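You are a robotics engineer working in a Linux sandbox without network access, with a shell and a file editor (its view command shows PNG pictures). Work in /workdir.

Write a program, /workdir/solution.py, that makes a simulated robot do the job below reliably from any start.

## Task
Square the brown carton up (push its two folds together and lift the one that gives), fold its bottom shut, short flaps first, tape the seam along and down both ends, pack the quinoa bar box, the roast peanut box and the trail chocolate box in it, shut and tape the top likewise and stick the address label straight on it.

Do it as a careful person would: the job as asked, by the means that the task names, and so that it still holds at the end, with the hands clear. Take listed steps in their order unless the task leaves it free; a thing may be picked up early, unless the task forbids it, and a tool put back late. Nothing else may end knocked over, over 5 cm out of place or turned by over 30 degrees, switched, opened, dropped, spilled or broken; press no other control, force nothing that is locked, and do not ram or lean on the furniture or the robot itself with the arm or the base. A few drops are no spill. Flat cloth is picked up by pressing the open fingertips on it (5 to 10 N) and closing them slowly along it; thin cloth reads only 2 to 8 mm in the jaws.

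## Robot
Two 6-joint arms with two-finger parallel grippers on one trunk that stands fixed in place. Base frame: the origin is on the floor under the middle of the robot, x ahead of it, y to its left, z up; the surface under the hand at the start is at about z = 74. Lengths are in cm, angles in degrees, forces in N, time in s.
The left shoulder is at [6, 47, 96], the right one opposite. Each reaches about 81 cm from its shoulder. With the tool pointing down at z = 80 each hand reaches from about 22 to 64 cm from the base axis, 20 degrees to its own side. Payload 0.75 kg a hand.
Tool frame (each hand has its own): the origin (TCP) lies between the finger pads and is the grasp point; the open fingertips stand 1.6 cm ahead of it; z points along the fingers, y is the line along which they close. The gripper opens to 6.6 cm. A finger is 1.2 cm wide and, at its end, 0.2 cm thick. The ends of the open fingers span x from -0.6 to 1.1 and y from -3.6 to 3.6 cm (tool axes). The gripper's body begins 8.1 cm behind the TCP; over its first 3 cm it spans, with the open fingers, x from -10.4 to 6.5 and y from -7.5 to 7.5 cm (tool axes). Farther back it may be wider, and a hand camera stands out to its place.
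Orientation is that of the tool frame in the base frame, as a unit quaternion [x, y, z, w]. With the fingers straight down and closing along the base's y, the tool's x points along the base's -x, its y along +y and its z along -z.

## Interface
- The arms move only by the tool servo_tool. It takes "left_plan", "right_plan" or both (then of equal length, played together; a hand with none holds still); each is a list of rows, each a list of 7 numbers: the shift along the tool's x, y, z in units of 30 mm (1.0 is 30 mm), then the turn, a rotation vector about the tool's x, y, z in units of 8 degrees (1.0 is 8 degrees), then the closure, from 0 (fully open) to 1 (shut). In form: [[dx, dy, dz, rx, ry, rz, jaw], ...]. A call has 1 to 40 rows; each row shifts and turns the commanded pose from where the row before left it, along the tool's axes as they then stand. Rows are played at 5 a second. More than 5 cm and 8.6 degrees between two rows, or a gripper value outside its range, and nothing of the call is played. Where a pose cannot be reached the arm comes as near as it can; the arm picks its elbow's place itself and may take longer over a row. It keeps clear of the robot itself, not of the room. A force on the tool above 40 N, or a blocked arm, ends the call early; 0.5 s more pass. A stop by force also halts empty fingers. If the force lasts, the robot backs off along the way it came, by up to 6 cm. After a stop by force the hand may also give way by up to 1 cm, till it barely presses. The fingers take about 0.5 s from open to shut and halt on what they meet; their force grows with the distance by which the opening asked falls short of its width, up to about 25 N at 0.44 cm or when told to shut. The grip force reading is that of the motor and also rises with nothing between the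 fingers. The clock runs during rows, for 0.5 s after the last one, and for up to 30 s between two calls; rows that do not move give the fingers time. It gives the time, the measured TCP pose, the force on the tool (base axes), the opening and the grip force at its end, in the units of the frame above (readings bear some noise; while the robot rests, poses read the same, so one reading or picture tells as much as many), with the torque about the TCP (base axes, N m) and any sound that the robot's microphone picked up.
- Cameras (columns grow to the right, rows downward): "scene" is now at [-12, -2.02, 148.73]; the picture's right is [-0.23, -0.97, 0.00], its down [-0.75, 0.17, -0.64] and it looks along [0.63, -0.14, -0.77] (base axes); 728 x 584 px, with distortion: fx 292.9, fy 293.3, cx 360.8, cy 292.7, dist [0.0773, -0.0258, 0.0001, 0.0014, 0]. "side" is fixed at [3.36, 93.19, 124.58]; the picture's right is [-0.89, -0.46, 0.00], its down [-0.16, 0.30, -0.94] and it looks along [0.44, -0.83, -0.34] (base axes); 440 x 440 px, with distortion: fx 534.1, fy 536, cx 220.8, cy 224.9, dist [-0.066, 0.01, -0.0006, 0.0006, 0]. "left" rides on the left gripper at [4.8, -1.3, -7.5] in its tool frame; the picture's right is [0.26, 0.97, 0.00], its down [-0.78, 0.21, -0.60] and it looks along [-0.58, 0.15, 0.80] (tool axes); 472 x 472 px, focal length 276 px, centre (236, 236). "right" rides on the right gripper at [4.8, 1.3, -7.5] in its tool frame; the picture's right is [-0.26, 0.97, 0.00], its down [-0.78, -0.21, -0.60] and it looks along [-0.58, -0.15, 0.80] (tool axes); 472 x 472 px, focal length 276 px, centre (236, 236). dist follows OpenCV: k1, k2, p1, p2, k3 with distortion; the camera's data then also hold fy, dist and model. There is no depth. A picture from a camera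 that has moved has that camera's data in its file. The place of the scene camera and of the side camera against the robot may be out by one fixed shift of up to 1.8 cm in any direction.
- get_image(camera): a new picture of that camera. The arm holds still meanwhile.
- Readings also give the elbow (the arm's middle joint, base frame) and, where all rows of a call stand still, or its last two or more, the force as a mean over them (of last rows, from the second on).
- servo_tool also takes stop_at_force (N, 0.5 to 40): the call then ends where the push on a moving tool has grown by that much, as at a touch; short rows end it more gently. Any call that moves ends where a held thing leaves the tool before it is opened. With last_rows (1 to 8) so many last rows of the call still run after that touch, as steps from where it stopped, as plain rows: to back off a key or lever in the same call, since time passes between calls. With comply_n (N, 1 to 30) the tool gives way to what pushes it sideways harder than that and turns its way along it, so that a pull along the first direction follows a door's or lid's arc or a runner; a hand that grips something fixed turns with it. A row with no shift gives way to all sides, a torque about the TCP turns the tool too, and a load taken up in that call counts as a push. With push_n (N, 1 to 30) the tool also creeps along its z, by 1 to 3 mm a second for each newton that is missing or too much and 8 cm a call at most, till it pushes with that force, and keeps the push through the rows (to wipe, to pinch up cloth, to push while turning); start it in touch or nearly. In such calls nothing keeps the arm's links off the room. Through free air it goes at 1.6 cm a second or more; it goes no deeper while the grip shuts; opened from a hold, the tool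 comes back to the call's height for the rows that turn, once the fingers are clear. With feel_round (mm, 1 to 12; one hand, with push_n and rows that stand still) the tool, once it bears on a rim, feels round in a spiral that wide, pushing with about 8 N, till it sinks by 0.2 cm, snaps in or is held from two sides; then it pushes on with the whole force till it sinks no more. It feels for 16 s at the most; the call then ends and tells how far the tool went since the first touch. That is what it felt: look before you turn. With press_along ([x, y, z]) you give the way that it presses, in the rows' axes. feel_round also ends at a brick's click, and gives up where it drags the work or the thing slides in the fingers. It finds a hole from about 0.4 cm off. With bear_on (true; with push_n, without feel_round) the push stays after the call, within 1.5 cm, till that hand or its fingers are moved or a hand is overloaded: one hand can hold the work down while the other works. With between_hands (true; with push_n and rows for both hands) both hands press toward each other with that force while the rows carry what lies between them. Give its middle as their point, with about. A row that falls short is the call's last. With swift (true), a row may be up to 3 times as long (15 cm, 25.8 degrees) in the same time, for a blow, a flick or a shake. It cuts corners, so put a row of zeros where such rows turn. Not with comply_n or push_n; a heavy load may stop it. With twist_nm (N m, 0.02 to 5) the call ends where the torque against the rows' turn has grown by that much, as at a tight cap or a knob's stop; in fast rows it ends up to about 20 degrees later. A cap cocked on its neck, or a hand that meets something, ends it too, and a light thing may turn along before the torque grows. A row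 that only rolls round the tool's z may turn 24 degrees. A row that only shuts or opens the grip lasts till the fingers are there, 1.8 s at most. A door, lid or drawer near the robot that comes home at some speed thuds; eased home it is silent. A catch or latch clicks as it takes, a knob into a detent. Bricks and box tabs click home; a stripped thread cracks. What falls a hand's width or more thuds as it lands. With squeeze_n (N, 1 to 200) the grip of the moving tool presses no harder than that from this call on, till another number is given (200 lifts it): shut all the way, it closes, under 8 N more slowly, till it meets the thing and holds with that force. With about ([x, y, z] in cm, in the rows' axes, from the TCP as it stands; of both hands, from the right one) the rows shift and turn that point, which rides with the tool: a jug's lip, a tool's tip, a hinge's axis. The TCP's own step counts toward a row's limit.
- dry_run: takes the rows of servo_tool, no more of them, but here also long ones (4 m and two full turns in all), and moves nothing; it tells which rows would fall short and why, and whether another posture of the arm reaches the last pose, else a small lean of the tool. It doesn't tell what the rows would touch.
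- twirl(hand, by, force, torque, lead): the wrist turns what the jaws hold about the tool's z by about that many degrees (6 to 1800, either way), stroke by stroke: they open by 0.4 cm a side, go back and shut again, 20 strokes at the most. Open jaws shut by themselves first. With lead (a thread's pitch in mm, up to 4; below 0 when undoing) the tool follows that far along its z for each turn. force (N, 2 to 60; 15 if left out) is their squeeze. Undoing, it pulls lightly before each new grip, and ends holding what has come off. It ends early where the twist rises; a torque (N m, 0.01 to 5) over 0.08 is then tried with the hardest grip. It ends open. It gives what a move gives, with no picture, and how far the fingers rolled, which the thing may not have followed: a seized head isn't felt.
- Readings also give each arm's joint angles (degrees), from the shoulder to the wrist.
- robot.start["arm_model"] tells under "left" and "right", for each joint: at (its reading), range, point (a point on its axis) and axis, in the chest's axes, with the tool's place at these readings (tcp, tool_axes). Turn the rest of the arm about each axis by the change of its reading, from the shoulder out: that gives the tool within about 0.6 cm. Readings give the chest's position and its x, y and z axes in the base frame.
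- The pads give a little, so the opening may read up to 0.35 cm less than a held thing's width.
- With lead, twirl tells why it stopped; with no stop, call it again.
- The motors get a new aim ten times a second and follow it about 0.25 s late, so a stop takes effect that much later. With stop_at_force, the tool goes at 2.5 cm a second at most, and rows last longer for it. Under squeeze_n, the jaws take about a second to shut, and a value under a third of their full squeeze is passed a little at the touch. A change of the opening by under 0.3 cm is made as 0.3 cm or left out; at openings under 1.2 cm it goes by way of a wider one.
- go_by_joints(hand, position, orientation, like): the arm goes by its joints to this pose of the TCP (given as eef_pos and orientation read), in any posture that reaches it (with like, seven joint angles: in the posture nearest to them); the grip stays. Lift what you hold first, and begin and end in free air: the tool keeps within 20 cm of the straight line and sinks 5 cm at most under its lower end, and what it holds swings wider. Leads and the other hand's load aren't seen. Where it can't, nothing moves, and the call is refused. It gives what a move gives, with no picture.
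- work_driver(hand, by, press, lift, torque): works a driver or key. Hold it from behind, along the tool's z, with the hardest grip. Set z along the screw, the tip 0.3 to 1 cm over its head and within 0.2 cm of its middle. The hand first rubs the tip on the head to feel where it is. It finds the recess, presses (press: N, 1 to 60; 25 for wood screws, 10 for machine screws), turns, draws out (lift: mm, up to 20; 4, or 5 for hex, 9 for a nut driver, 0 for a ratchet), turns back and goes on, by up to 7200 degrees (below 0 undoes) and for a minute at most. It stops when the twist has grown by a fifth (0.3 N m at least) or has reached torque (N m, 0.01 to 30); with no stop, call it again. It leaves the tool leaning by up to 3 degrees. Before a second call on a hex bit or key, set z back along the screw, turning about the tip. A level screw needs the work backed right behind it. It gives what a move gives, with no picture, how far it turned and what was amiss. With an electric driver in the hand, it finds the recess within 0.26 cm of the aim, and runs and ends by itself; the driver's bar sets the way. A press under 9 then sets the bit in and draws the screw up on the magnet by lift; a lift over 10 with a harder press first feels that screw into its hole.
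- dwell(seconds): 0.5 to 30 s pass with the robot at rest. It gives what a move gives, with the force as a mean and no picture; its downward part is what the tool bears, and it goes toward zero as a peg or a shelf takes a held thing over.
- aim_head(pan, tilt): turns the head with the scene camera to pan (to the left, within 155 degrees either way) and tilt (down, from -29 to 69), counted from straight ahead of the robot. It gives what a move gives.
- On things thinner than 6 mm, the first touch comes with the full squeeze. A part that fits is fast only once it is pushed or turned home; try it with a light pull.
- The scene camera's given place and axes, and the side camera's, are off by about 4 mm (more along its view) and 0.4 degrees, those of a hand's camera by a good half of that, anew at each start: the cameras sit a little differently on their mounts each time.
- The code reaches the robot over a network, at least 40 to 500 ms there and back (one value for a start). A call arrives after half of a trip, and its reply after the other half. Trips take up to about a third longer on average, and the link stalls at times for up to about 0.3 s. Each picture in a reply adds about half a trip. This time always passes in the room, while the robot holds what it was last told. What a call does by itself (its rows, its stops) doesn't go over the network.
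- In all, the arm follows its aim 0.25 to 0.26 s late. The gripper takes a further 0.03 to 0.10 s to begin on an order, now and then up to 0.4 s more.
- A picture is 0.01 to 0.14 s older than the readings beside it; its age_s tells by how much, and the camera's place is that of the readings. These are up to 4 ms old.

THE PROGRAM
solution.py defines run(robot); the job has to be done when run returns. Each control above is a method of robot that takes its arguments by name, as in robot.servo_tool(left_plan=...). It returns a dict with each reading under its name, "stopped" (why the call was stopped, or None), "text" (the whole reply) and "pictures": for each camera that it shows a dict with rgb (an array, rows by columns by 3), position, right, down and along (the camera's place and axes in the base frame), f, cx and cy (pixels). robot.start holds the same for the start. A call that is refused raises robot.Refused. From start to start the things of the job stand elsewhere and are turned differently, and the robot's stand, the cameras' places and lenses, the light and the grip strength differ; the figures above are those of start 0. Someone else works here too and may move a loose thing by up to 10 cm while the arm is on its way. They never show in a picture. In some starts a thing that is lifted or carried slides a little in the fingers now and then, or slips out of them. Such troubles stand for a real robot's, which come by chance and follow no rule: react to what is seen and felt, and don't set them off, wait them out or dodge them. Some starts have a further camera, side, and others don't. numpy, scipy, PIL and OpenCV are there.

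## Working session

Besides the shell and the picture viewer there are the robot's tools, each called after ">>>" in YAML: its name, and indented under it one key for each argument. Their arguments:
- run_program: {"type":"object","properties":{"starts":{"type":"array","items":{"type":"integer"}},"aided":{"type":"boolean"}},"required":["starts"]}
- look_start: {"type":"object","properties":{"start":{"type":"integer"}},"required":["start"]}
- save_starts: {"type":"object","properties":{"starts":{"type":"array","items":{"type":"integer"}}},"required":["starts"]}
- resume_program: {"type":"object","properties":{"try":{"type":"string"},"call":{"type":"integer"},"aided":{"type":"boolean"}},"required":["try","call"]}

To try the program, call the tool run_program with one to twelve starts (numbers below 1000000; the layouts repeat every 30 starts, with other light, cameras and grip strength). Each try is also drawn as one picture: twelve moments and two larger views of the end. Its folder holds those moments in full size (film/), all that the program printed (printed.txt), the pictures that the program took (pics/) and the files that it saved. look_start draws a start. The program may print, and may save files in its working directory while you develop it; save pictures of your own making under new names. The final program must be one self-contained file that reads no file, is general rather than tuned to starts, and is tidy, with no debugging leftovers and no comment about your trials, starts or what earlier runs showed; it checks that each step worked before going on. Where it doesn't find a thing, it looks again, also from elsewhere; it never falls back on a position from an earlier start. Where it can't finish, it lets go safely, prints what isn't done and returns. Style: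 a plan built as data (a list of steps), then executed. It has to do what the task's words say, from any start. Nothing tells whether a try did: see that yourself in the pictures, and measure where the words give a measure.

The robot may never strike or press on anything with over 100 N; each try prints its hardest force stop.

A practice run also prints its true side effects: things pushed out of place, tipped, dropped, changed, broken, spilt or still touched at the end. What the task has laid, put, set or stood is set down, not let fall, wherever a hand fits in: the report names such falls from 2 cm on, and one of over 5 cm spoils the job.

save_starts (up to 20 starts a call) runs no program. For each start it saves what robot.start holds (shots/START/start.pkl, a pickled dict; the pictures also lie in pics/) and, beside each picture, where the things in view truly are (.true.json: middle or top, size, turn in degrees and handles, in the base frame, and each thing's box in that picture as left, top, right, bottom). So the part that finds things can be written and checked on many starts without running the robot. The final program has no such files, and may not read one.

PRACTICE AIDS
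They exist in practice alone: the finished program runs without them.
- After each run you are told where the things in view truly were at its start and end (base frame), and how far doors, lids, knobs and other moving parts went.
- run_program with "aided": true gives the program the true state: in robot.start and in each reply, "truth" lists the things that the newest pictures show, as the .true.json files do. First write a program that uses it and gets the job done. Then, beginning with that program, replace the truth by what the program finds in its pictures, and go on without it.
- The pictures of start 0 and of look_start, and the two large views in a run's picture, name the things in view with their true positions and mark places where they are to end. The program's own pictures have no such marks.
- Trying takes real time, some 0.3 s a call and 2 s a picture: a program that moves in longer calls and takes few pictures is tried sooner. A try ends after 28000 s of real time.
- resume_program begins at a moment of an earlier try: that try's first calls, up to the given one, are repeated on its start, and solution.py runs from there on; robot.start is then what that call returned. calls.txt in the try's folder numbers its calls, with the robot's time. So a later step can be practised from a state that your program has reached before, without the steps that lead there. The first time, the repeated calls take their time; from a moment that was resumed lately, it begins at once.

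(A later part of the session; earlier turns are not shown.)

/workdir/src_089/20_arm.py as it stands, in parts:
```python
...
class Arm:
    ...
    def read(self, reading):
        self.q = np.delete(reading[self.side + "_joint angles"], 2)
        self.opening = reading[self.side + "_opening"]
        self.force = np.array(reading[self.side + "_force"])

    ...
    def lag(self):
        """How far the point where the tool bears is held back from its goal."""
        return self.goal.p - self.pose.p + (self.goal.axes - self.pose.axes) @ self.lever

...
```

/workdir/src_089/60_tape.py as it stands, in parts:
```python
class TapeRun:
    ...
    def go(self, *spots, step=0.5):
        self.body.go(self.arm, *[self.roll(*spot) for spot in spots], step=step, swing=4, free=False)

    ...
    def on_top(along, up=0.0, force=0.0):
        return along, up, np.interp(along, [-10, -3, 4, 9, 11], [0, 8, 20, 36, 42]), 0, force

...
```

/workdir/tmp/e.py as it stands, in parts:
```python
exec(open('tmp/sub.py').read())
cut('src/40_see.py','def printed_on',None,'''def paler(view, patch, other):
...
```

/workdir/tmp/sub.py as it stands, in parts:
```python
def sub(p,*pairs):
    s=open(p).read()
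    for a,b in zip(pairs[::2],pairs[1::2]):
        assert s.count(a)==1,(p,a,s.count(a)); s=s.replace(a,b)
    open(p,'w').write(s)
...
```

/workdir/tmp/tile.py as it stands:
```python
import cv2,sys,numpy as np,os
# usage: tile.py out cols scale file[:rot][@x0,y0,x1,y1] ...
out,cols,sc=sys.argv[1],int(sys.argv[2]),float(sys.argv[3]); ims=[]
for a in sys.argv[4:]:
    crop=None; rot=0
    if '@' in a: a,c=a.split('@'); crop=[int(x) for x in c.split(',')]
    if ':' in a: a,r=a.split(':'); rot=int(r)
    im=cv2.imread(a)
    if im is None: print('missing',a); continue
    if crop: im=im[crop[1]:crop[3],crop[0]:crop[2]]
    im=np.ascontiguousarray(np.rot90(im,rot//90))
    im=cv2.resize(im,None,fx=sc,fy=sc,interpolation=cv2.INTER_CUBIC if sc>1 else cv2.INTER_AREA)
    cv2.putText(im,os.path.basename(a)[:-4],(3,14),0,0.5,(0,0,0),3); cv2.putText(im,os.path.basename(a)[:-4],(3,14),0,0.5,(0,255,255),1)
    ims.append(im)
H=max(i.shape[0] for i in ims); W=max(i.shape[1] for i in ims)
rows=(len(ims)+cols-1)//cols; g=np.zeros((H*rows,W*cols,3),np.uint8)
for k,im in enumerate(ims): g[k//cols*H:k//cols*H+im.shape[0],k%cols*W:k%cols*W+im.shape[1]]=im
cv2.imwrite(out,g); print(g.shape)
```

```bash
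cd /workdir; sh tmp/brief.sh 096_start18 190 | sed -n '/-- 22/,$p' | head -150; cat src/60_tape.py; sed -n 685,870p src/50_job.py
```

```text
#416 -- 22 press the top's short flaps down
#428 hold L lag[0.2 0.3 0. ] F[ 5. -13. 1.] R lag[ 0.1 -0.1 0.1] F[1. 5. 6.] T [45.9, -12.6, 79.2] -90.0 90 lt=152 rt=152 lw=90 rw=90 lb=90 rb=90 bb=90 fb=90 bt=-10 ft=-9
#432 carton [ 38. -12.1 79.3] yaw -89 wall 90 q 0.58 [ -8. -10. 98. 98.] T [45.8, -12.6, 79.2] -90.0 90
#432 -- 23 turn the carton for taping the top
#440 carton [ 36.5 -14.8 79.3] yaw -44 wall 90 q 0.60 [ -4. -10. 92. 28.] T [42.1, -9.9, 79.2] -45.0 90 bt=-9
#440 -- 24 fold the top's long flaps
#463 hold L lag[-0.5 -0. -0.2] F[-3. 3. 13.] R lag[-0.1 0. 0. ] F[-0. -0. 5.] T [42.2, -9.7, 79.2] -45.0 90 ft=90 bt=85 lt=92 rt=92 bb=90 fb=90 lw=90 lb=90 rb=90 rw=90
#467 carton [ 36.7 -14.6 79.3] yaw -44 wall 90 q 0.68 [53. 53. 92. -9.] T [42.3, -9.6, 79.2] -45.0 90
#467 -- 25 tape the top
#480 (-13.8, 3.0, -15.0, -90.0) roller [-15.4 -0.4 3.8] true [-15.2 -1.1 3.6] [-3. 0. -5.] 2.19 
#481 gauge [ 0.4 -0.3 -1.8] q 10
#482 (-13.3, -4.2, -25.0, -90.0) roller [-15. -0.3 -3.4] true [-15.4 0.9 -3.2] [-4. 0. -4.] 2.19 
#483 (-11.3, -4.2, -25.0, -90.0, 0.0) roller [-12.9 -0.6 -3.6] true [-13.2 0.5 -3.4] [ 7. -1. -4.] 2.19 
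#484 (-11.3, -4.2, -25.0, -90.0, 9.0) roller [-11.8 -0.6 -3.9] true [-13. 0.5 -4.4] [ 8. -4. -4.] 2.25 rip
#485 (-11.3, -0.5, -25.0, -90.0, 0.0) roller [-13.2 -0.7 0.1] true [-14. 0.7 -0.2] [ 0. 1. -6.] 2.21 rip, rip
#486 (-11.8, 1.8, -12.5, -90.0) roller [-13.4 -0.7 2.6] true [-14.2 0.7 2.4] [ 6. 1. -4.] 2.21 
#488 (-10.2, 0.8, 0.0, 0.0, 0.0) roller [-10.2 -0.2 2.7] true [-10.8 1. 2.7] [ 5. 2. -2.] 2.19 
#489 gauge [ 0. -0.1 0.3] q 11
#491 (-10.2, 0.8, 0.0, 0.0, 0.0) roller [-10.3 -0.1 2.8] true [-10.6 0.7 2.8] [ 5. 2. -2.] 2.19 
#492 (-10.2, 0.0, 0.0, 0.0, 12.0) roller [-10.3 0.9 1. ] true [-10.6 1.9 1. ] [1. 0. 4.] 2.19 
#493 (-10.2, 0.0, 0.0, 0.0, 12.0) roller [-10.3 1. 0.9] true [-10.5 1.8 1. ] [ 1. -0. 4.] 2.19 
#494 (-7.6, 0.0, 2.7, 0.0, 12.0) roller [-7.8 0.3 0.6] true [-8.2 1.3 1. ] [ 4. 1. -1.] 2.19 rip
#495 (-5.2, 0.0, 5.5, 0.0, 12.0) roller [-5.4 -0.1 0.7] true [-5.6 0.9 1. ] [4. 2. 0.] 2.19 rip
#496 (-2.8, 0.0, 8.3, 0.0, 12.0) roller [-2.7 0.2 0.7] true [-2.9 0.9 1. ] [ 4. 3. -1.] 2.19 
#497 (-2.8, 0.8, 8.3, 0.0, 0.0) roller [-2.5 -1. 2.7] true [-3. -0.3 3. ] [ 1. 1. -7.] 2.19 
#499 (-6.2, 0.8, 4.3, 0.0, 0.0) roller [-6.3 -0.8 2.8] true [-6.6 0.1 3.1] [ 2. 2. -2.] 2.19 
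#500 gauge [ 0.6 -1.2 0.7] q 7
#502 (-6.2, 0.8, 4.3, 0.0, 0.0) roller [-6.1 0.2 2.8] true [-6.6 0.4 3.1] [ 4. 2. -3.] 2.19 
#503 (-6.2, 0.0, 4.3, 0.0, 12.0) roller [-6.3 0.8 0.7] true [-6.6 1. 0.9] [2. 0. 6.] 2.19 rip
#504 (-6.2, 0.0, 4.3, 0.0, 12.0) roller [-6.4 0.8 0.7] true [-6.7 1.2 0.9] [2. 0. 6.] 2.19 
#505 (-2.3, 0.0, 9.2, 0.0, 12.0) roller [-2.6 0.6 0.6] true [-2.7 0.8 0.9] [ 2. 2. -0.] 2.19 rip
#507 gauge [ 0.1 -0.2 -0.3] q 9
#508 (-0.3, 0.0, 12.6, 0.0, 12.0) roller [-0.4 -0.1 0.8] true [-0.7 0.3 1. ] [-2. -3. -2.] 2.19 rip
#509 (2.3, 0.0, 17.1, 0.0, 12.0) roller [ 2.3 -0. 0.7] true [2.1 0.5 0.9] [-1. -4. -2.] 2.19 rip
#510 (4.9, 0.0, 22.9, 0.0, 12.0) roller [5. 0. 0.6] true [4.9 0.6 0.9] [-1. -4. -5.] 2.19 
#511 (4.9, 0.8, 22.9, 0.0, 0.0) roller [ 5.2 -1. 2.9] true [ 4.8 -0.5 3.2] [ 1. 0. -7.] 2.19 
#513 (1.3, 0.8, 15.4, 0.0, 0.0) roller [ 1.3 -0.3 3.1] true [1.2 0.2 3.3] [ 2. 5. -4.] 2.19 
#514 gauge [ 0.1 -0.6 -0.1] q 7
#516 (1.3, 0.8, 15.4, 0.0, 0.0) roller [ 1.2 -0. 2.9] true [1. 0.5 3.1] [-0. 1. -6.] 2.19 
#517 (1.3, 0.0, 15.4, 0.0, 12.0) roller [1.2 0.9 0.7] true [1.2 1.4 0.9] [-1. -2. 3.] 2.19 
#518 (1.3, 0.0, 15.4, 0.0, 12.0) roller [1.2 0.9 0.7] true [1.2 1.4 0.9] [-0. -1. 3.] 2.19 
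#519 (5.4, 0.0, 24.5, 0.0, 12.0) roller [5.4 0.1 0.7] true [5.4 0.8 0.9] [-1. -5. -4.] 2.19 
#520 (4.9, 0.8, 22.9, 0.0, 0.0) -0.9 roller [ 4.9 -1.8 2.8] true [ 4.8 -1.1 3.1] [ 0. 1. -6.] 2.19 
#522 (1.3, 0.8, 15.4, 0.0, 0.0) -0.9 roller [ 1.2 -1. 3. ] true [ 1. -0.1 3.2] [ 3. 4. -3.] 2.19 
#523 gauge [ 0.1 -0.4 0. ] q 7
#525 (1.3, 0.8, 15.4, 0.0, 0.0) -0.9 roller [ 1.4 -1. 3. ] true [ 1.2 -0.3 3.2] [ 3. 5. -4.] 2.19 
#526 (1.3, 0.0, 15.4, 0.0, 12.0) -0.9 roller [1.4 0.2 0.7] true [1.3 1.1 1. ] [ 0. -1. 2.] 2.19 
#527 (1.3, 0.0, 15.4, 0.0, 12.0) -0.9 roller [1.4 0.2 0.7] true [1.3 1.1 1. ] [-0. -2. 1.] 2.19 
#528 (5.4, 0.0, 24.5, 0.0, 12.0) -0.9 roller [ 5.6 -0.7 0.7] true [ 5.6 -0. 0.9] [-2. -5. -6.] 2.19 
#529 (4.9, 0.8, 22.9, 0.0, 0.0) 0.9 roller [ 4.8 -0.1 3. ] true [4.6 0.8 3.2] [ 0. 2. -7.] 2.19 
#531 (1.3, 0.8, 15.4, 0.0, 0.0) 0.9 roller [1. 0.5 3.1] true [1. 1.3 3.3] [ 2. 5. -3.] 2.19 
#532 gauge [ 0.6 -0.8 0.1] q 7
#534 (1.3, 0.8, 15.4, 0.0, 0.0) 0.9 roller [1.3 0.9 3.2] true [1.4 1.6 3.4] [ 2. 4. -3.] 2.19 
#535 (1.3, 0.0, 15.4, 0.0, 12.0) 0.9 roller [1.4 2.2 0.8] true [1.4 2.9 1. ] [0. 1. 1.] 2.19 
#536 (1.3, 0.0, 15.4, 0.0, 12.0) 0.9 roller [1.3 2.2 0.8] true [1.4 2.9 1. ] [-0. 2. 1.] 2.19 
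#537 (5.4, 0.0, 24.5, 0.0, 12.0) 0.9 roller [5.6 1.1 0.6] true [5.4 1.6 0.9] [-0. -5. -5.] 2.19 
#538 (7.5, 0.0, 31.2, 0.0, 12.0) roller [ 7.7 -0.1 0.7] true [7.7 0.3 0.9] [-1. -5. -5.] 2.19 
#539 (7.5, 0.8, 31.2, 0.0, 0.0) roller [ 7.3 -0.9 2.9] true [ 7.2 -0.4 3.2] [ 0. 1. -6.] 2.19 
#541 (3.9, 0.8, 19.8, 0.0, 0.0) roller [ 3.6 -0.2 3.1] true [3.5 0.3 3.3] [ 2. 4. -4.] 2.19 
#542 gauge [ 0.1 0. -0.2] q 6
#544 (3.9, 0.8, 19.8, 0.0, 0.0) roller [ 3.9 -0.1 3.2] true [3.8 0.7 3.4] [-1. -4. -5.] 2.19 
#545 (3.9, 0.0, 19.8, 0.0, 12.0) roller [4.2 0.9 0.8] true [4.1 1.9 1. ] [ 1. -0. -2.] 2.19 
#546 (3.9, 0.0, 19.8, 0.0, 12.0) roller [4.2 0.9 0.8] true [4.1 1.9 1. ] [ 1. 0. -1.] 2.19 
#547 (8.0, 0.0, 32.8, 0.0, 12.0) roller [8.5 0.1 0.5] true [8.5 0.9 1. ] [ 0. -5. -6.] 2.19 
#548 (7.5, 0.8, 31.2, 0.0, 0.0) -0.9 roller [ 7.4 -2. 3.1] true [ 7.2 -1.2 3.3] [-0. 1. -7.] 2.19 
#550 (3.9, 0.8, 19.8, 0.0, 0.0) -0.9 roller [ 3.7 -1. 3. ] true [ 3.8 -0.1 3.2] [ 2. 5. -3.] 2.19 
#551 gauge [ 0.3 -0. 0. ] q 6
#553 (3.9, 0.8, 19.8, 0.0, 0.0) -0.9 roller [ 3.9 -1. 3. ] true [ 3.8 -0.1 3.2] [ 2. 5. -3.] 2.19 
#554 (3.9, 0.0, 19.8, 0.0, 12.0) -0.9 roller [4.1 0. 0.8] true [4. 0.7 1. ] [ 0. -0. -0.] 2.19 
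#555 (3.9, 0.0, 19.8, 0.0, 12.0) -0.9 roller [4.1 0. 0.8] true [4. 0.7 1. ] [ 1. -1. -0.] 2.19 
#556 (8.0, 0.0, 32.8, 0.0, 12.0) -0.9 roller [ 8.1 -0.8 0.7] true [ 8.2 -0.1 1. ] [-1. -5. -5.] 2.19 rip
#557 (10.1, 0.0, 39.3, 0.0, 12.0) -0.9 roller [10.5 -1. 0.7] true [10.4 -0.2 1. ] [-0. -4. -5.] 2.19 
#558 (10.1, 0.8, 39.3, 0.0, 0.0) -0.9 roller [ 9.8 -1.9 3.2] true [ 9.8 -1.1 3.4] [ 0. 1. -7.] 2.19 
#560 (6.5, 0.8, 28.0, 0.0, 0.0) -0.9 roller [ 6.4 -1.1 3.1] true [ 6.4 -0.5 3.4] [ 2. 5. -3.] 2.19 
#561 gauge [ 0.1 -0. -0.3] q 2
#563 (6.5, 0.8, 28.0, 0.0, 0.0) -0.9 roller [ 6.6 -0.9 3.1] true [6.5 0. 3.3] [ 1. 6. -3.] 2.19 
#564 (6.5, 0.0, 28.0, 0.0, 12.0) -0.9 roller [6.7 0.1 0.7] true [6.6 1. 1. ] [-0. 1. -2.] 2.19 
#565 (6.5, 0.0, 28.0, 0.0, 12.0) -0.9 roller [6.6 0.1 0.7] true [6.6 1. 0.9] [-0. 0. -0.] 2.19 
#566 (10.1, 0.0, 39.3, 0.0, 12.0) -0.9 roller [10.4 -1. 0.9] true [10.5 -0.4 1.1] [-0. -4. -4.] 2.19 
#567 (10.1, 0.8, 39.3, 0.0, 0.0) roller [ 9.6 -0.8 3.2] true [ 9.6 -0. 3.4] [-1. 1. -7.] 2.19 
#569 (6.5, 0.8, 28.0, 0.0, 0.0) roller [ 6.4 -0.3 3. ] true [6.4 0.6 3.3] [ 1. 5. -4.] 2.19 
#570 gauge [ 0.1 -0. -0.2] q 2
#572 (6.5, 0.8, 28.0, 0.0, 0.0) roller [ 6.6 -0.1 3.1] true [6.7 0.8 3.2] [ 1. 5. -4.] 2.19 
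#573 (6.5, 0.0, 28.0, 0.0, 12.0) roller [6.8 0.9 0.9] true [6.8 1.7 1.1] [ 0. 0. -4.] 2.19 
#574 (6.5, 0.0, 28.0, 0.0, 12.0) roller [6.8 1. 0.8] true [6.8 1.7 1.1] [-0. 1. -2.] 2.19 
#575 (10.1, 0.0, 39.3, 0.0, 12.0) roller [10.3 -0.1 1. ] true [10.5 0.6 1.4] [ 1. -5. -4.] 2.19 
#576 (10.1, 0.8, 39.3, 0.0, 0.0) 0.9 roller [9.9 0.1 3.3] true [10. 0.7 3.5] [-0. 1. -7.] 2.19 
#578 (6.5, 0.8, 28.0, 0.0, 0.0) 0.9 roller [6.4 0.6 3.4] true [6.2 1.4 3.7] [ 1. 5. -3.] 2.19 
#579 gauge [ 0. 0. -0.2] q 2
#581 (6.5, 0.8, 28.0, 0.0, 0.0) 0.9 roller [6.5 0.9 3.5] true [6.6 1.5 3.8] [-0. 3. -4.] 2.19 
#582 (6.5, 0.0, 28.0, 0.0, 12.0) 0.9 roller [6.9 1.6 1.1] true [6.9 2.4 1.4] [-0. 1. -3.] 2.19 
#583 (6.5, 0.0, 28.0, 0.0, 12.0) 0.9 roller [6.9 1.6 1.1] true [6.9 2.4 1.4] [ 1. -0. -3.] 2.19 
#584 (10.1, 0.0, 39.3, 0.0, 12.0) 0.9 roller [10.5 0.8 1.2] true [10.8 1.4 1.8] [ 0. -4. -6.] 2.19 
#585 (12.5, 0.0, 50.0) -0.4 roller [12.3 -1.5 3.1] true [12.6 -0.6 3.6] [ 0. -6. -4.] 2.19 
#587 (12.2, 0.0, 56.0, 90.0) -0.4 roller [13.7 -1.3 2.1] true [14.1 -0.6 2.7] [ 1. -7. -3.] 2.19 snap
#588 (11.8, -1.9, 62.0, 90.0) -0.4 roller [13.9 -1.4 -0. ] true [14.2 -0.6 0.4] [ 2. -6. -4.] 2.19 
#589 (11.3, -1.9, 62.0, 90.0, 0.0) -0.4 roller [12. -1.6 -0.3] true [12.4 -0.8 0.2] [ 1. -6. -4.] 2.19 
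#590 (11.3, -1.9, 62.0, 90.0, 7.0) -0.4 roller [11. -1.4 -0.1] true [11.2 -0.6 0.5] [-3. 1. -1.] 2.19 rip
#591 (11.3, -5.7, 62.0, 90.0, 0.0) -0.4 roller [12.7 -1.8 -4.2] true [13.7 -1.4 -4.3] [ 1. -7. -4.] 2.23 
#592 (11.8, -1.9, 62.0, 90.0) roller [12.9 -1.1 -1.7] true [13.9 -0.5 -1.8] [ 2. 1. -6.] 2.22 
#593 gauge [-0.6 0.2 0.2] q 5
#594 (11.3, -1.9, 62.0, 90.0, 0.0) roller [12.4 -1.1 -1.6] true [13.4 -0.7 -1.8] [-1. 8. -6.] 2.22 
#595 (11.3, -1.9, 62.0, 90.0, 9.0) roller [11. -0.9 -1.5] true [12.1 -0.5 -1.8] [-2. 6. -5.] 2.23 rip
#596 (11.3, -5.7, 62.0, 90.0, 0.0) roller [12.6 -1.4 -4.8] true [14.2 -1.3 -5.6] [ 1. -1. -6.] 2.29 rip, rip, snap, rip
#597 (11.8, -4.0, 36.0, 90.0) roller [12.9 -1.2 -3.1] true [14.6 -1.1 -3. ] [-0. -4. -4.] 2.29 
#598 (11.8, -4.0, 36.0, 90.0) roller [13. -1. -3.1] true [14.7 -0.9 -3.1] [ 0. -4. -4.] 2.28 snap
#599 (0.0, 8.0, 10.0) roller [-0.1 -0.6 10.3] true [ 1.5 -0.2 11.1] [ 1. 2. -6.] 2.28 
#609 taped [1 1 1 1 1 1 1 1 0 0 1 1 1]
#611 taped [1 1 1 1 1 1 1 1 1 1 0 1 1]
#612 TROUBLE the tape has gaps [('dev', 'steps(job, int(FROM) if SNAP else 0)'), ('steps', 't = carry_out(job, actions)'), ('carry_out', 'action(job, *arguments)')] L lag[ 0.5 -0. -0.5] F[ 4
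#632 (-13.8, 3.0, -15.0, -90.0) roller [-15.2 -0.3 3.7] true [-15.1 -0.4 3.3] [-5. -0. -5.] 2.19 
#633 gauge [ 0.5 -0.4 -1.3] q 10
#634 (-13.3, -4.2, -25.0, -90.0) roller [-15. -0.6 -3.5] true [-15.3 0.7 -3.4] [ 1. 0. -2.] 2.19 
#635 (-11.3, -4.2, -25.0, -90.0, 0.0) roller [-12.9 -0.7 -3.9] true [-13.2 0.3 -3.8] [ 7. 0. -6.] 2.19 
#636 (-11.3, -4.2, -25.0, -90.0, 9.0) roller [-11.6 -0.7 -4. ] true [-13. 0.6 -4.7] [ 6. -4. -4.] 2.26 rip
#637 (-11.3, -0.5, -25.0, -90.0, 0.0) roller [-13. -0.4 -0.1] true [-13.6 1.1 -0.5] [ 2. 0. -5.] 2.21 rip, rip
#638 (-11.8, 1.8, -12.5, -90.0) roller [-13.2 -0.6 2.3] true [-13.7 0.7 2.1] [ 5. 2. -4.] 2.21 
#640 (-10.2, 0.8, 0.0, 0.0, 0.0) roller [-10.3 -0.1 2.7] true [-10.7 1.1 2.6] [ 5. 2. -3.] 2.19 
#641 gauge [ 0. -0.1 0.4] q 10
#643 (-10.2, 0.8, 0.0, 0.0, 0.0) roller [-10.1 -0.1 2.8] true [-10.5 0.7 2.7] [ 4. 2. -2.] 2.19 
#644 (-10.2, 0.0, 0.0, 0.0, 12.0) roller [-10.4 0.7 1. ] true [-10.6 1.5 0.9] [-2. -1. 6.] 2.19 rip
#645 (-10.2, 0.0, 0.0, 0.0, 12.0) roller [-10.5 0.8 1. ] true [-10.6 1.5 0.9] [-1. 1. 6.] 2.19 
#646 (-7.6, 0.0, 2.7, 0.0, 12.0) roller [-7.9 0.3 0.8] true [-8.2 0.9 1. ] [5. 2. 1.] 2.19 rip
#647 (-5.2, 0.0, 5.5, 0.0, 12.0) roller [-5.2 0.1 0.7] true [-5.4 0.8 0.9] [4. 3. 2.] 2.19 rip
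#648 (-2.8, 0.0, 8.3, 0.0, 12.0) roller [-2.7 0.1 0.7] true [-3.1 0.6 0.9] [3. 3. 1.] 2.19 rip
#650 gauge [ 0.2 -0.6 0.1] q 9
#651 (-0.3, 0.0, 12.6, 0.0, 12.0) roller [-0.5 0.1 0.7] true [-0.6 0.8 1. ] [-2. -2. 3.] 2.19 rip
#652 (2.3, 0.0, 17.1, 0.0, 12.0) roller [ 2.5 -0.2 0.7] true [2.3 0.5 0.9] [-2. -4. -1.] 2.19 rip, rip
#653 (4.9, 0.0, 22.9, 0.0, 12.0) roller [ 5. -0.2 0.7] true [4.7 0.3 0.9] [-0. -4. -2.] 2.19 rip
#654 (7.5, 0.0, 31.2, 0.0, 12.0) roller [ 7.8 -0. 0.7] true [7.6 0.6 0.9] [-0. -4. -2.] 2.19 rip
#655 (10.1, 0.0, 39.3, 0.0, 12.0) roller [10.5 -0.3 0.6] true [10.4 0.3 0.8] [-1. -5. -1.] 2.19 rip
#656 (12.5, 0.0, 50.0) 0.5 roller [12.5 -0.3 1.9] true [12.3 0.2 2.1] [ 1. -6. -5.] 2.19 rip
#658 (12.2, 0.0, 56.0, 90.0) 0.5 roller [13.7 -0.1 0.8] true [13.6 0.3 1. ] [-1. 3. -4.] 2.19 
#659 (11.8, -1.9, 62.0, 90.0) 0.5 roller [13.5 -0. -0.7] true [13.5 0.3 -0.4] [ 1. -5. -3.] 2.19 
#660 (11.3, -1.9, 62.0, 90.0, 0.0) 0.5 roller [12.2 -0.4 -0.6] true [12. 0.2 -0.3] [ 1. -5. -4.] 2.19 
#661 (11.3, -1.9, 62.0, 90.0, 7.0) 0.5 roller [11.6 -0.3 -0.9] true [12.1 0.1 -1.3] [-2. -1. -4.] 2.23 rip
#662 (11.3, -5.7, 62.0, 90.0, 0.0) 0.5 roller [12.6 -0.6 -5. ] true [13.4 -0.3 -6. ] [ 0. -2. -4.] 2.26 rip, rip
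#663 (11.8, -4.0, 36.0, 90.0) 0.5 roller [12.8 -0.3 -3.5] true [14.1 -0.1 -3.9] [ 1. -4. -4.] 2.26 
#664 (11.8, -4.0, 36.0, 90.0) 0.5 roller [12.9 -0.3 -3.5] true [14.1 -0.1 -3.9] [ 0. -4. -4.] 2.26 snap
#665 (0.0, 8.0, 10.0) 0.5 roller [-0.1 -0. 9.8] true [0.2 0.6 9.8] [ 1. 1. -5.] 2.21 
#675 taped [1 1 1 1 1 1 1 1 1 1 1 1 1]
#677 taped [1 1 1 1 1 1 1 1 1 1 1 1 1]
#678 -- 26 stick the address label on


class TapeRun:
    """One run of the tape gun: up the far wall, along the seam and down the near wall."""

    def __init__(self, job):
        self.job, self.body, self.arm = job, job.body, job.right
        self.trim = 0.0     # sideways correction that has proved to lay tape

    def roll(self, along, up, lean, facing=0, force=0.0):
        """The hand's pose with the roller on a spot of the seam's line and the gun leaning toward its way."""
        rim, yaw = self.job.carton.seam
        way, side = heading(yaw), heading(yaw + 90)
        normal, ahead = Z * cos(facing) + way * sin(facing), -Z * cos(lean) - way * sin(lean)
        axes = np.column_stack([ahead, np.cross(side, ahead), side]) @ self.job.gun_hold.T
        roller = rim + way * along + side * self.trim + Z * (CARD + up) + normal * ROLLER_RADIUS
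        return Pose(roller - axes @ self.arm.lever, axes, 0.0, -normal * force)

    def go(self, *spots, step=0.5):
        self.body.go(self.arm, *[self.roll(*spot) for spot in spots], step=step, swing=4, free=False)

    def steer(self, *spots):
        self.body.insist({self.arm: [self.roll(*spot) for spot in spots]}, normal=Z, step=0.5, swing=4)

    def gauge(self, least=5.5, bare=False):
        """See how the gun sits in the hand and where the carton stands; tells whether the gun showed clearly.

        Unless the gun is bare, the tape that trails from the roller hides all but its sideways shift.
        """
        job, arm, hand, view = self.job, self.arm, self.arm.pose, self.job.look()
        axes = hand.axes @ job.gun_hold
        middle, axes, clarity = fit_held_gun(view, hand.p + hand.axes @ arm.lever - axes @ ROLLER, axes)
        if clarity > least:
            shift = (middle + axes @ ROLLER - hand.p - hand.axes @ arm.lever) @ axes * vec(bare, bare, 1)
            job.gun_hold = hand.axes.T @ axes if bare else job.gun_hold @ turn(Y, -np.degrees(shift[2] / (ROLLER - GUN_GRIP)[0]))
            arm.lever = arm.lever + job.gun_hold @ shift
        job.glance(view)
        return clarity > 3

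    def tries(self, rips=1):
        """Counts the tries of a stroke, the later ones a little to either side, till the tape has been heard to unroll."""
        trim, self.body.sounds = self.trim, ""
        for again, self.trim in enumerate([trim] + sorted((0, -0.9, 0.9), key=lambda other: abs(other - trim))):
            yield again
            if self.body.sounds.count("rip") >= rips:
                return
        self.trim = trim

    def on_wall(self, out, lean, start, stop, least):
        """Roll over an end wall with no more force than it takes, since that force pries the grip open."""
        def spot(up, force=0.0):
            return END * out, up, lean, 90 * out, force

        self.go(spot(start))
        for force in range(least, 14, 2):
            self.go(spot(start, force))
            if "rip" in self.body.sounds:
                self.body.sounds = "rip"        # the stroke has to unroll tape too, however many presses did
                break
        self.go(spot(start, force + 1), spot(stop, force + 1), spot(stop), step=0.3)

    @staticmethod
    def on_top(along, up=0.0, force=0.0):
        return along, up, np.interp(along, [-10, -3, 4, 9, 11], [0, 8, 20, 36, 42]), 0, force

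    def touch_down(self, along):
        self.steer(*[self.on_top(along, 0.8)] * 2)
        self.gauge()
        self.steer(*[self.on_top(along, 0.8)] * 2)
        self.go(self.on_top(along), self.on_top(along, 0, 12))
        self.press_on(along)

    def press_on(self, along):
        """Roll on along the top; how deep the hand sinks there tells where the roller truly is."""
        self.steer(self.on_top(along, 0, 12))
        if along < 9:
            self.arm.lever = self.arm.lever + self.arm.pose.axes[2] * np.clip(self.arm.lag[2] - 0.5, -0.3, 0.5)

    def along_top(self, *stations):
        for start, stop in zip(stations, stations[1:]):
            for again in self.tries():
                if again:
                    self.go(self.on_top(stop), self.on_top(stop, 0.8))
                    self.touch_down(max(start - 1, -10.2))
                self.press_on(stop + 0.5 * (again > 0 and stop < 9))

    def far_half(self):
        for lean in range(-25, 0, 4):
            above = (-END - 2.5, 3, lean + 10, -90)
            if inverse("right", *self.roll(*above)[:2])[2] > STRAIGHT - 5:
                break
        self.body.go(self.arm, *self.arm.through(inverse("right", *self.roll(*above)[:2])))
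        for again in self.tries(2):
            self.go(above, step=1.0)
            if not self.gauge(bare="rip" not in self.body.sounds):
                raise Trouble("the tape gun has shifted in the hand")
            self.go(above, (-END - 2, -4.2, lean, -90), step=1.5)
            self.on_wall(-1, lean, -4.2, -0.5, 10 if again else 9)
        self.go((-END - 0.5, 1.8, lean / 2, -90))
        self.touch_down(-10.2)
        self.along_top(-10.2, -7.6, -5.2, -2.8)

    def near_half(self):
        self.gauge()
        self.along_top(-2.8, -0.3, 2.3, 4.9, 7.5, 10.1)
        self.trim += 0.5        # the tape's pull draws the soft waist aside
        self.go((END - 0.5, 0, 44, 0, 4), (END + 1.2, 0, 50))
        self.steer(*[(END + 0.8, 0, 56, 90)] * 2)
        for again in self.tries(2):
            self.go((END + 0.5, -1.9, 62, 90))
            self.body.relax()
            if again:
                self.gauge(1.5)
            self.on_wall(1, 62, -1.9, -5.7, 9 if again else 7)
        self.cut()
        self.go((END + 3, -4, 36, 90), (END + 3, 6, 25, 90), (0, 8, 10), step=1.5)

    def cut(self):
        """Tip the gun till its blade meets the wall and the tape is heard to part."""
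        self.body.sounds = ""
        for force in (5, 8, 11):
            self.go((END, -4.4, 50, 90), (END + 0.4, -4, 34, 90, force), (END + 0.4, -4, 36, 90))
            if "snap" in self.body.sounds:
                break
            else:
                return
        raise Trouble("the tape gun does not lie ready to hand")

    def fetch_gun(self, gun, side):
        """Lift a fallen gun by the end of its handle till it hangs, stand it on its nose and lay it down at home, hub up."""
        home, grip = self.home, vec(-8.5, -1.8, 0)
        handle, spot = gun.middle + gun.axes @ (grip * vec(1, side, 1)), vec(48, home.middle[1], TABLE)
        facing = home.yaw + wrap(gun.yaw + 90 * (1 - side) - home.yaw)
        laying = (0, 31, 40), (0, 24, 40), (-5, 21, 48), (-9, 17, 62), (-9, 11, 76), (-6, 3.5, 80)      # ahead, up, pitch

        def way(flip, pitch, laps):
            stations = [(handle, facing, pitch), (handle + 4 * Z, facing, pitch)]
            stations += [(spot + 31 * Z, yaw, 90) for yaw in np.linspace(facing + 360 * laps, home.yaw, 7)]
            stations += [(spot + home.axes @ vec(ahead, 0, up), home.yaw, slope) for ahead, up, slope in laying]
            return [handle_grip(*station, flip) for station in stations + [(home.middle + home.axes @ vec(-10, -1.8, 0.6), home.yaw, 80)]]

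        def room(poses):
            joints = np.array([inverse("right", *pose[:2]) for pose in poses])
            return (min(reach("right", poses + [backed(poses[0], 6)]), 15) - abs(np.diff(joints, axis=0)).max() / 10
                    + 10 * min(clearance(poses[:2], self.others("gun")), 2) - 20 * poses[0].axes[2, 2])

        self.lead_gun(max((way(*style) for style in product((1, -1), range(50, 131, 10), (0, 1, -1))), key=room))

    def lead_gun(self, poses):
        """Grip the gun's handle at the first of some poses and let go at the last."""
        body, arm = self.body, self.right
        body.go(arm, *self.route(arm, backed(poses[0], 6, OPEN)))
        body.go(arm, poses[0]._replace(gap=OPEN), step=1.0)
        body.go(arm, Pose(gap=0.0), squeeze_n=200)
        body.go(arm, *poses, step=1.0, swing=3, free=False)
        body.go(arm, Pose(gap=OPEN), Pose(), backed(poses[-1], 6, OPEN), free=False)
        self.withdraw(arm)

    def gun_lift(self, gun):
        """Joint angles with the gun just above a place, and high above it."""
        low = shifted(self.gun_grip(gun), 2.5 * Z)
        q = inverse("right", *low[:2])
        high = vec(min(low.p[0] - 5, self.corner[0] + 19), low.p[1], low.p[2] + 20)
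        return q, np.r_[inverse("right", high, low.axes)[:3], q[3:]]

    def gun_approach(self, gun):
        """Joint angles with the open hand high above the gun, and just behind its handle."""
        grip = self.gun_grip(gun)
        q = inverse("right", *backed(grip, 7)[:2])
        return np.r_[inverse("right", grip.p + vec(-5, 0, 22.5), grip.axes)[:3], q[3:]], q

    def take_gun(self):
        body, arm, (gun, _) = self.body, self.right, self.find_gun()
        body.go(arm, *arm.through(self.gun_approach(gun)[0]))
        view = self.look(arm)
        gun = fit_gun(view, within(view, gun._replace(size=gun.size + vec(20, 20, 0)))) or gun
        grip = self.gun_grip(gun)
        body.go(arm, *arm.through(self.gun_approach(gun)[1]))
        body.go(arm, grip, step=1.0)
        body.go(arm, Pose(gap=0.0), squeeze_n=200)
        if abs(arm.opening - 2.2) > 0.5:
            raise Trouble("the tape gun is not in the hand")
        self.put_back[arm] = self.put_gun
        self.gun_hold = grip.axes.T @ gun.axes @ turn(Y, 10)        # it tips till its handle meets the palm
        arm.lever = self.gun_hold @ (ROLLER - GUN_GRIP)
        body.go(arm, *arm.through(*self.gun_lift(gun)), step=1.5, free=False)

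    def put_gun(self):
        body, arm, grip = self.body, self.right, self.gun_grip(self.home)
        low = self.carton.seam[0][2] + 8 - (arm.pose.p + arm.pose.axes @ arm.lever)[2]
        if low > 1:
            body.go(arm, self.raised(arm, arm.pose, hand_points(arm.pose)[:, 2].min() + low), step=1.5)
        body.go(arm, *arm.through(self.gun_lift(self.home)[1]))
        body.go(arm, *arm.through(self.gun_lift(self.home)[0]), step=2)
        body.go(arm, grip._replace(gap=0.0), step=0.5, free=False)
        arm.lever = Z * TIP
        self.put_back.pop(arm, None)
        body.go(arm, grip._replace(gap=0.0), Pose(gap=OPEN), Pose(), backed(grip, 7), step=1.5, free=False)
        body.go(arm, *arm.through(self.gun_approach(self.home)[0]))
        self.things["gun"] = self.home
        self.withdraw(arm)

    def tape(self):
        """Tape the seam and down both ends; the left hand holds the flaps and the carton down."""
        if self.fresh_tape:
            return
        body, left, (rim, yaw) = self.body, self.left, self.find_seam()
        body.go(left, *self.route(left, straddle(rim, yaw, 6), rim[2] + 7))
        body.go(left, straddle(rim, yaw, 3.5, 4), straddle(rim, yaw, 0, 10), straddle(rim, yaw, 0, 19), step=0.7)
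        if not self.glance(self.look()) or left.lag[2] < -1.5:
            raise Trouble("the flaps are not held shut")
        self.take_gun()
        run = TapeRun(self)
        run.far_half()
        body.go(left, straddle(rim, yaw), straddle(rim, yaw, 3), steady(rim, yaw, 3), steady(rim, yaw), steady(rim, yaw, 0, 19), step=1.0, free=False)
        run.near_half()
        self.flaps[self.carton.upper], self.fresh_tape = 90, True
        body.go(left, steady(rim, yaw), steady(rim, yaw, 4), free=False)
        self.withdraw(left)
        self.put_gun()

    def check_tape(self):
        """Look at the seam and the near end, and with the right hand at the seam and the far end."""
        self.fresh_tape = False
        arm, (rim, yaw) = self.right, self.find_seam()
        way, across = heading(yaw), heading(yaw + 90)
        spots = rim + TAPE_SPOTS @ [way, Z]
        near = taped(self.look(), spots[2:], across)
        self.body.go(arm, *self.route(arm, Pose(rim - 18 * way + 3 * Z, frame(-Z + 0.25 * X + 0.13 * way, x=-way), OPEN)))
        far = taped(self.look(arm), spots[:-2], across)
        self.withdraw(arm)
        if not np.r_[far[:2], far[2:] | near[:-2], near[-2:]].all():
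            raise Trouble("the tape has gaps")

    # ------------------------------------------------------------ the label

    def patch(self, across=3.1):
        """A place of the label's size on the carton's top, so far left of the seam."""
        rim, yaw = self.carton.seam
        return Block(rim + heading(yaw - 90) * across + 0.45 * Z, yaw - 180, LABEL)

    def label_skew(self):
        """The room that the left hand has to peel and lay the label, and the turn of the hand that gives the most."""
        def room(skew):
            grips = [label_grip(where, skew, up, 3.0) for where in (self.things["label"], self.patch()) for up in (0, 4, 11)]
            poses = grips + [backed(grip, 4) for grip in grips[::3]]
            return min(reach("left", poses) / 3, clearance(poses[:3] + poses[6:7], self.others("label", "feeder")), 1.8) - abs(skew) / 100

        return max((room(skew), skew) for skew in range(-20, 75, 3))

    def nudge(self):
        """Push the shut carton a little away from the label's feeder."""
        arm, (rim, yaw) = self.left, self.carton.seam
        beside = steady(rim + 4.5 * heading(yaw - 90), yaw, -2.8)
        self.body.go(arm, *self.route(arm, beside))
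        self.body.go(arm, shifted(beside, 5.3 * heading(yaw + 90)), beside, step=0.8)
        self.withdraw(arm)
        self.find_seam()

    def stick_label(self):
        """Peel the label off its feeder and lay it along the seam; the right hand holds it while the left lets go, then smooths it."""
        body, left, right = self.body, self.left, self.right
        self.find_seam()
        if self.attempt and self.is_labelled():
            return
        label = self.find_label()
        if self.label_skew()[0] < 0.6 and self.carton.middle[0] > self.corner[0] + 8:
            self.nudge()
        _, skew = self.label_skew()
        body.go(left, *self.route(left, backed(label_grip(label, skew, 0, 3.0), 4)))
        body.go(left, label_grip(label, skew, 0, 3.0), step=0.8)
        body.go(left, Pose(gap=0.0), squeeze_n=200)
        body.go(left, *[label_grip(label, skew, up) for up in (1, 2, 3, 4, 5, 6.5, 11)], step=0.6, swing=3, free=False)
        body.go(left, *left.leg(left.pose, label_grip(self.patch(), skew, 10)), step=2)
        view = self.look()
        if self.label_in(view):
            raise Trouble("the label has stayed on its feeder")
        self.glance(view, 8)
        patch, seam = self.patch(), self.carton.seam[1]

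        def press(along, force=0.0, up=0.0):
            return tip_pose(patch.middle + patch.axes[:, 0] * along + Z * (0.2 + up), frame(heading(seam, 70), x=-Z), 4.0, -Z * force)

        def dabs(*places):
            return [press(along, force, up) for along in places for force, up in ((0, 0.7), (0, 0), (8, 0), (8, 0), (0, 0))]

        body.go(left, *[label_grip(patch, skew, up) for up in (6.5, 5, 4)], step=0.6, swing=3)
        body.go(left, *[label_grip(patch, skew, up) for up in (3, 2, 1, 0.2)], step=0.4, swing=3, free=False)
        body.go(right, *self.route(right, press(4.9, 0, 3)))
        body.go(right, *dabs(4.9, 3.5, 2.1, 0.7)[:-1], step=0.6)
        loose, out = label_grip(patch, skew, 0.5, 1.2), 3 * heading(seam)
        body.go(left, loose, Pose(), free=False)
        body.go(left, shifted(loose, out), step=0.4, free=False)
        body.go(left, shifted(backed(loose, 5), 2 * Z + out), free=False)
        body.go(right, press(0.7), press(0.7, 0, 0.7), *dabs(-0.7, -2.1, -3.5, -4.9), press(-4.9, 0, 3), step=0.6, free=False)
        self.withdraw()
        if not self.is_labelled():
            raise Trouble("the label is not on the carton")

    def is_labelled(self):
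        return paler(self.look(), self.patch(), self.patch(-4.5))
```

View /workdir/runs/096_start18/film.png

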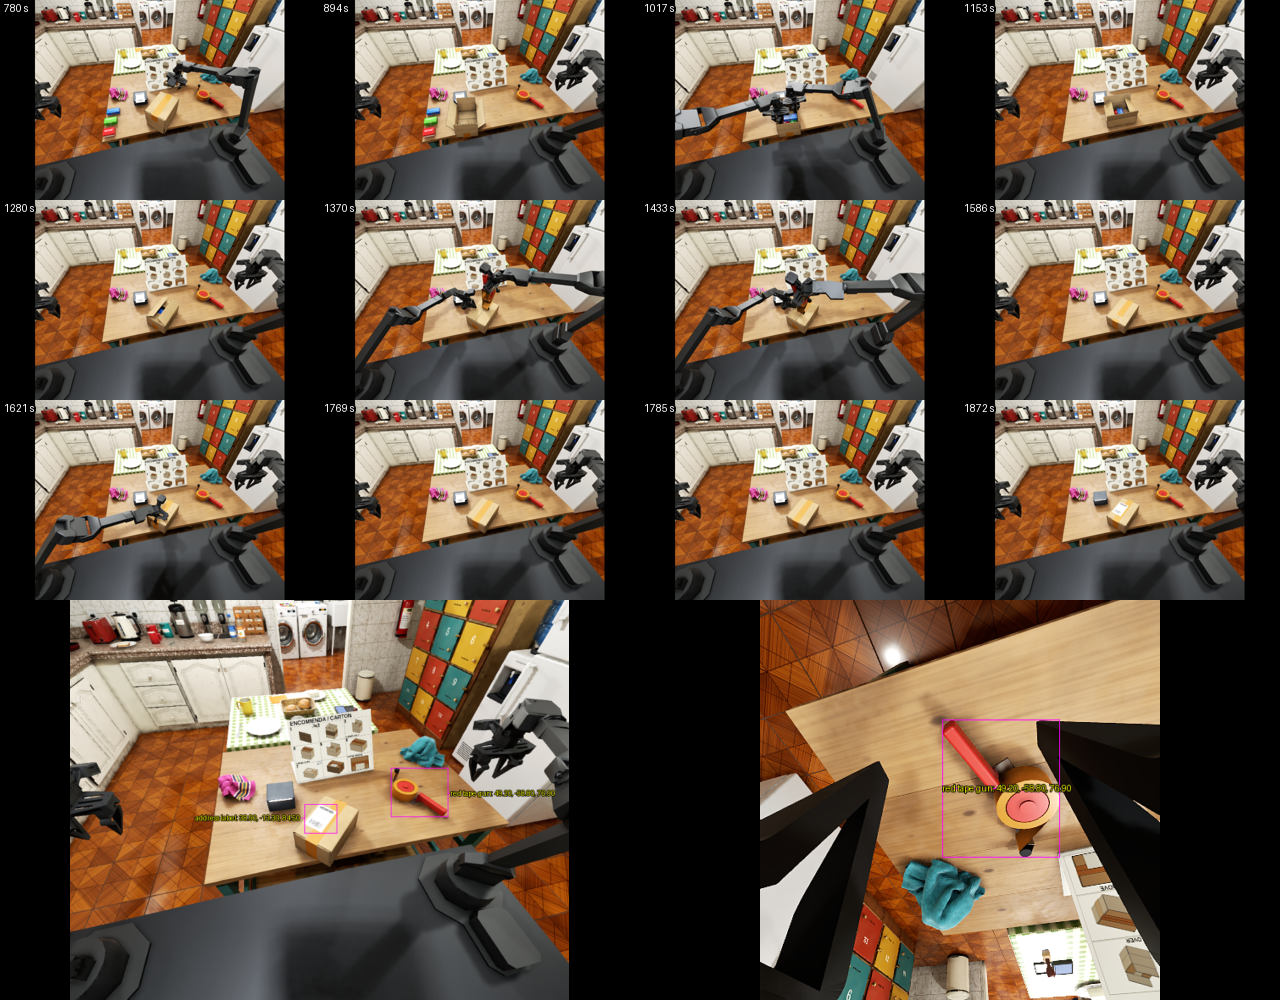

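```bash
cd /workdir && cat > tmp/ts.py <<'E'
import re,os,sys
for run in sorted(os.listdir('runs')):
    if run<sys.argv[1]: continue
    try: N=open(f'runs/{run}/notes.txt').read().split('\n')
    except Exception: continue
    o=[]
    for l in N:
        m=re.match(r'#\d+\s+\((.*?)\)\s+(\S*)\s*roller \[(.*?)\](?: true \[(.*?)\])? \[(.*?)\] (\S+) ?(.*)',l)
        if m:
            s=[float(x) for x in m[1].split(',')]; r=[float(x) for x in m[3].split()]; F=[float(x) for x in m[5].split()]
            if len(s)==5 and s[3]==0:
                o.append('%.0f:%.1f/%+.0f%s'%(s[0],r[2],F[2],'*' if 'rip' in m[7] else '') if s[4] else '(%.1f/%+.0f)'%(r[2],F[2]))
            elif len(s)==5 and s[4]: o.append('w%.0f%s'%(s[4],'*' if 'rip' in m[7] else ''))
            elif s[:2]==[0,8]: print(run[4:],' '.join(o)); o=[]
E
python3 tmp/ts.py 087 | cut -c1-420
```

```text
start13 w9* (2.1/-3) (2.5/-5) -10:1.1/+8* -10:1.1/+8 -8:0.8/+5* -5:0.8/+5* -3:0.7/+4* -0:0.8/-0* 2:0.8/+7* 5:0.7/+3* 8:0.9/+2* 10:0.7/+2* w7
start13 w9* (2.2/-3) (2.5/-6) -10:1.4/+11* -10:1.3/+10 -8:1.1/+6* -5:0.8/+4* -3:0.7/+4* -0:0.8/+3* 2:0.7/+6* 5:0.7/+2* 8:0.8/+2* 10:0.7/+2* w7*
start13 w9* (2.0/-4) (2.1/-6) -10:0.7/+8* -10:0.7/+9 -8:0.7/+4* -5:0.8/+6* -3:0.7/+4* -0:0.7/+5* 2:0.8/+8* 5:0.7/+5* 8:0.6/+3* 10:0.7/+4* w7*
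start14 w9* (2.4/-2) (2.3/-7) -10:1.3/+9* -10:1.2/+8 -8:1.0/+5* -5:0.7/+3* -3:0.7/+3* -0:0.7/-2* 2:0.7/+1* 5:0.8/+0* 8:0.8/+1* 10:0.8/-0* w7
start14 w9* (2.2/-4) (2.4/-6) -10:1.0/+8* -10:1.0/+8 -8:0.7/+3* -5:0.7/+3* -3:0.6/+2* -0:0.8/+5* 2:0.7/+2* 5:0.7/+1* 8:0.7/+1* 10:0.7/+1* w7*
start15 w9* (2.1/-3) (2.5/-7) -10:1.0/+8* -10:1.0/+9 -8:0.7/+6* -5:0.7/+4* -3:0.7/+4* -0:0.8/+1* 2:0.8/+4* 5:0.7/+0* 8:0.8/+0* 10:0.8/+1* w7 w9*
start15 w9* (2.4/-4) (2.7/-6) -10:1.0/+6* -10:0.9/+6 -8:0.6/+2* -5:0.8/+2* -3:0.7/+2* -0:0.8/-0* 2:0.7/+2* 5:0.8/+1* 8:0.7/+1* 10:0.8/+0* w7 w9*
start16 w9* (2.4/-2) (2.3/-1) -10:1.1/+9* -10:1.1/+7 -8:0.7/+5* -5:0.8/+4* -3:0.7/+1* -0:0.7/-2* 2:0.8/+4* 5:0.7/-0* 8:0.7/+1* 10:0.8/+1* w7*
start16 w9* (2.0/-3) (2.4/-4) -10:1.4/+13* -10:1.5/+13 -8:1.1/+6* -5:0.8/+4* -3:0.7/+5* -0:0.7/+3* 2:0.7/+3* 5:0.8/+4* 8:0.6/+3* 10:0.7/+2* w7*
start17 w9* (2.3/-3) (2.5/-6) -10:1.4/+11* -10:1.4/+10 -8:1.1/+6* -5:0.9/+4* -3:0.6/+2* -0:0.8/+2* 2:0.8/+2* 5:0.8/+1* 8:0.8/-1* 10:0.8/+0* w7*
start17 w9* (2.4/-4) (2.5/-6) -10:1.0/+7* -10:1.0/+7 -8:0.7/+2* -5:0.8/+3* -3:0.7/+3* -0:0.8/-0* 2:0.8/+2* 5:0.7/+2* 8:0.7/+1* 10:0.8/+2* w7*
start18 w9* (2.6/-0) (2.6/-3) -10:1.1/+9* -10:1.0/+8 -8:0.7/+2* -5:0.7/+3* -3:0.7/+2* -0:0.7/+1* 2:0.8/-0* 5:0.6/-3* 8:0.8/-1* 10:0.7/-2* w7*
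start19 w9* (2.2/-3) (2.1/-3) -10:1.3/+12* -10:1.3/+13 -8:1.1/+6* -5:0.8/+5* -3:0.7/+4* -0:0.7/+4* 2:0.8/+2* 5:0.7/+0* 8:0.7/+1* 10:0.8/+1* w7*
start19 w9* (2.2/-3) (2.1/-5) -10:0.9/+10* -10:0.9/+10 -8:0.7/+3* -5:0.7/+2* -3:0.7/+3* -0:0.7/+2* 2:0.7/+8* 5:0.8/+6* 8:0.7/+4* 10:0.7/+2* w7*
start20 w9* (2.1/-3) (2.1/-6) -10:0.9/+10* -10:0.9/+11 -8:0.7/+5* -5:0.7/+4* -3:0.6/+5* -0:0.8/+4* 2:0.7/+3* 5:0.8/+2* 8:0.8/+2* 10:-0.3/-3* w7*
start20 w9* (2.2/-4) (2.2/-5) -10:0.5/+7* -10:0.5/+6 -8:0.6/+3* -5:0.8/+3* -3:0.7/+4* -0:0.6/+3* 2:0.8/+9* 5:0.7/+3* 8:0.8/+2* 10:-0.4/-4* w7*
start21 w9* (2.5/-2) (2.7/-6) -10:1.1/+7* -10:1.1/+7 -8:0.7/+3* -5:0.8/+3* -3:0.7/+2* -0:0.8/+1* 2:0.7/-1* 5:0.8/+1* 8:0.7/-0* 10:0.8/-0* w7*
start18 w9* (2.7/-2) (2.8/-2) -10:1.0/+4 -10:0.9/+4 -8:0.6/-1* -5:0.7/+0* -3:0.7/-1 (2.7/-7) (2.8/-2) (2.8/-3) -6:0.7/+6* -6:0.7/+6 -2:0.6/-0* -0:0.8/-2* 2:0.7/-2* 5:0.6/-5 (2.9/-7) (3.1/-4) (2.9/-6) 1:0.7/+3 1:0.7/+3 5:0.7/-4 (2.8/-6) (3.0/-3) (3.0/-4) 1:0.7/+2 1:0.7/+1 5:0.7/-6 (3.0/-7) (3.1/-3) (3.2/-3) 1:0.8/+1 1:0.8/+1 5:0.6/-5 8:0.7/-5 (2.9/-6) (3.1/-4) (3.2/-5) 4:0.8/-2 4:0.8/-1 8:0.5/-6 (3.1/-7) (3.0/-3) (3.0
start18 w9* (2.7/-3) (2.8/-2) -10:1.0/+6* -10:1.0/+6 -8:0.8/+1* -5:0.7/+2* -3:0.7/+1* -0:0.7/+3* 2:0.7/-1* 5:0.7/-2* 8:0.7/-2* 10:0.6/-1* w7*
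```

```bash
cd /workdir && for r in 076_start1 081_start6 087_start13 096_start18; do awk '/fold the .* long flaps/{f=1} /tape the/{f=0} f&&/hold/' runs/$r/notes.txt | cut -c1-200; done
python3 - <<'E'
exec(open('tmp/sub.py').read())
sub('src/60_tape.py','''        self.trim = 0.0     # sideways correction that has proved to lay tape
''','''        self.trim = 0.0     # sideways correction that has proved to lay tape
        self.sink = 0.0     # how far below its goal the roller should ride to press hard enough
''','''        self.go(self.on_top(along), self.on_top(along, 0, 12))
''','''        self.sink = np.clip(self.arm.lag[2] + 0.75, -0.4, 0.45)
        self.go(self.on_top(along), self.on_top(along, 0, 12))
''','self.arm.lag[2] - 0.5, -0.3, 0.5)','self.arm.lag[2] - self.sink, -0.3, 0.5)')
E
python3 tmp/tile.py tmp/a.png 2 4 runs/096_start18/463shold.png@280,220,460,360 runs/096_start18/467s.png@280,240,460,380 runs/096_start18/609s.png@280,250,460,390 runs/096_start18/700s.png@280,250,460,390
```

```text
#274   hold L lag[ 0.   0.2 -0.4] F[-3.  2. 13.] R lag[0.1 0.  0.1] F[-1.  1.  3.] T [35.5, -17.7, 86.6] -43.0 90 bb=90 fb=90 lb=90 rb=90 ft=10 lw=88
#758   hold L lag[-0.2  0.  -0.1] F[ 3. -3. 14.] R lag[0.2 0.1 0.1] F[-1. -1.  2.] T [35.9, -18.8, 79.2] 140.0 90 bt=90 ft=88 rt=90 lt=90 fb=90 bb=90 rb=90 rw=88 lb=90 lw=88
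#254   hold L lag[ 0.5  0.  -0.6] F[ 4. -4. 18.] R lag[ 0.2  0.1 -0. ] F[0. 1. 3.] 
#658   hold L lag[-0.   0.  -0.3] F[ 1.  0. 13.] R lag[0.1 0.1 0.1] F[-1.  0.  4.] T [46.5, -6.1, 79.2] -39.0 90 ft=90 bt=90 lt=90 rt=90 bb=90 fb=90 rb=90 lb=90 lw=91 rw=91
#463   hold L lag[-0.5 -0.  -0.2] F[-3.  3. 13.] R lag[-0.1  0.   0. ] F[-0. -0.  5.] T [42.2, -9.7, 79.2] -45.0 90 ft=90 bt=85 lt=92 rt=92 bb=90 fb=90 lw=90 lb=90 rb=90 rw=90
(1120, 1440, 3)
```

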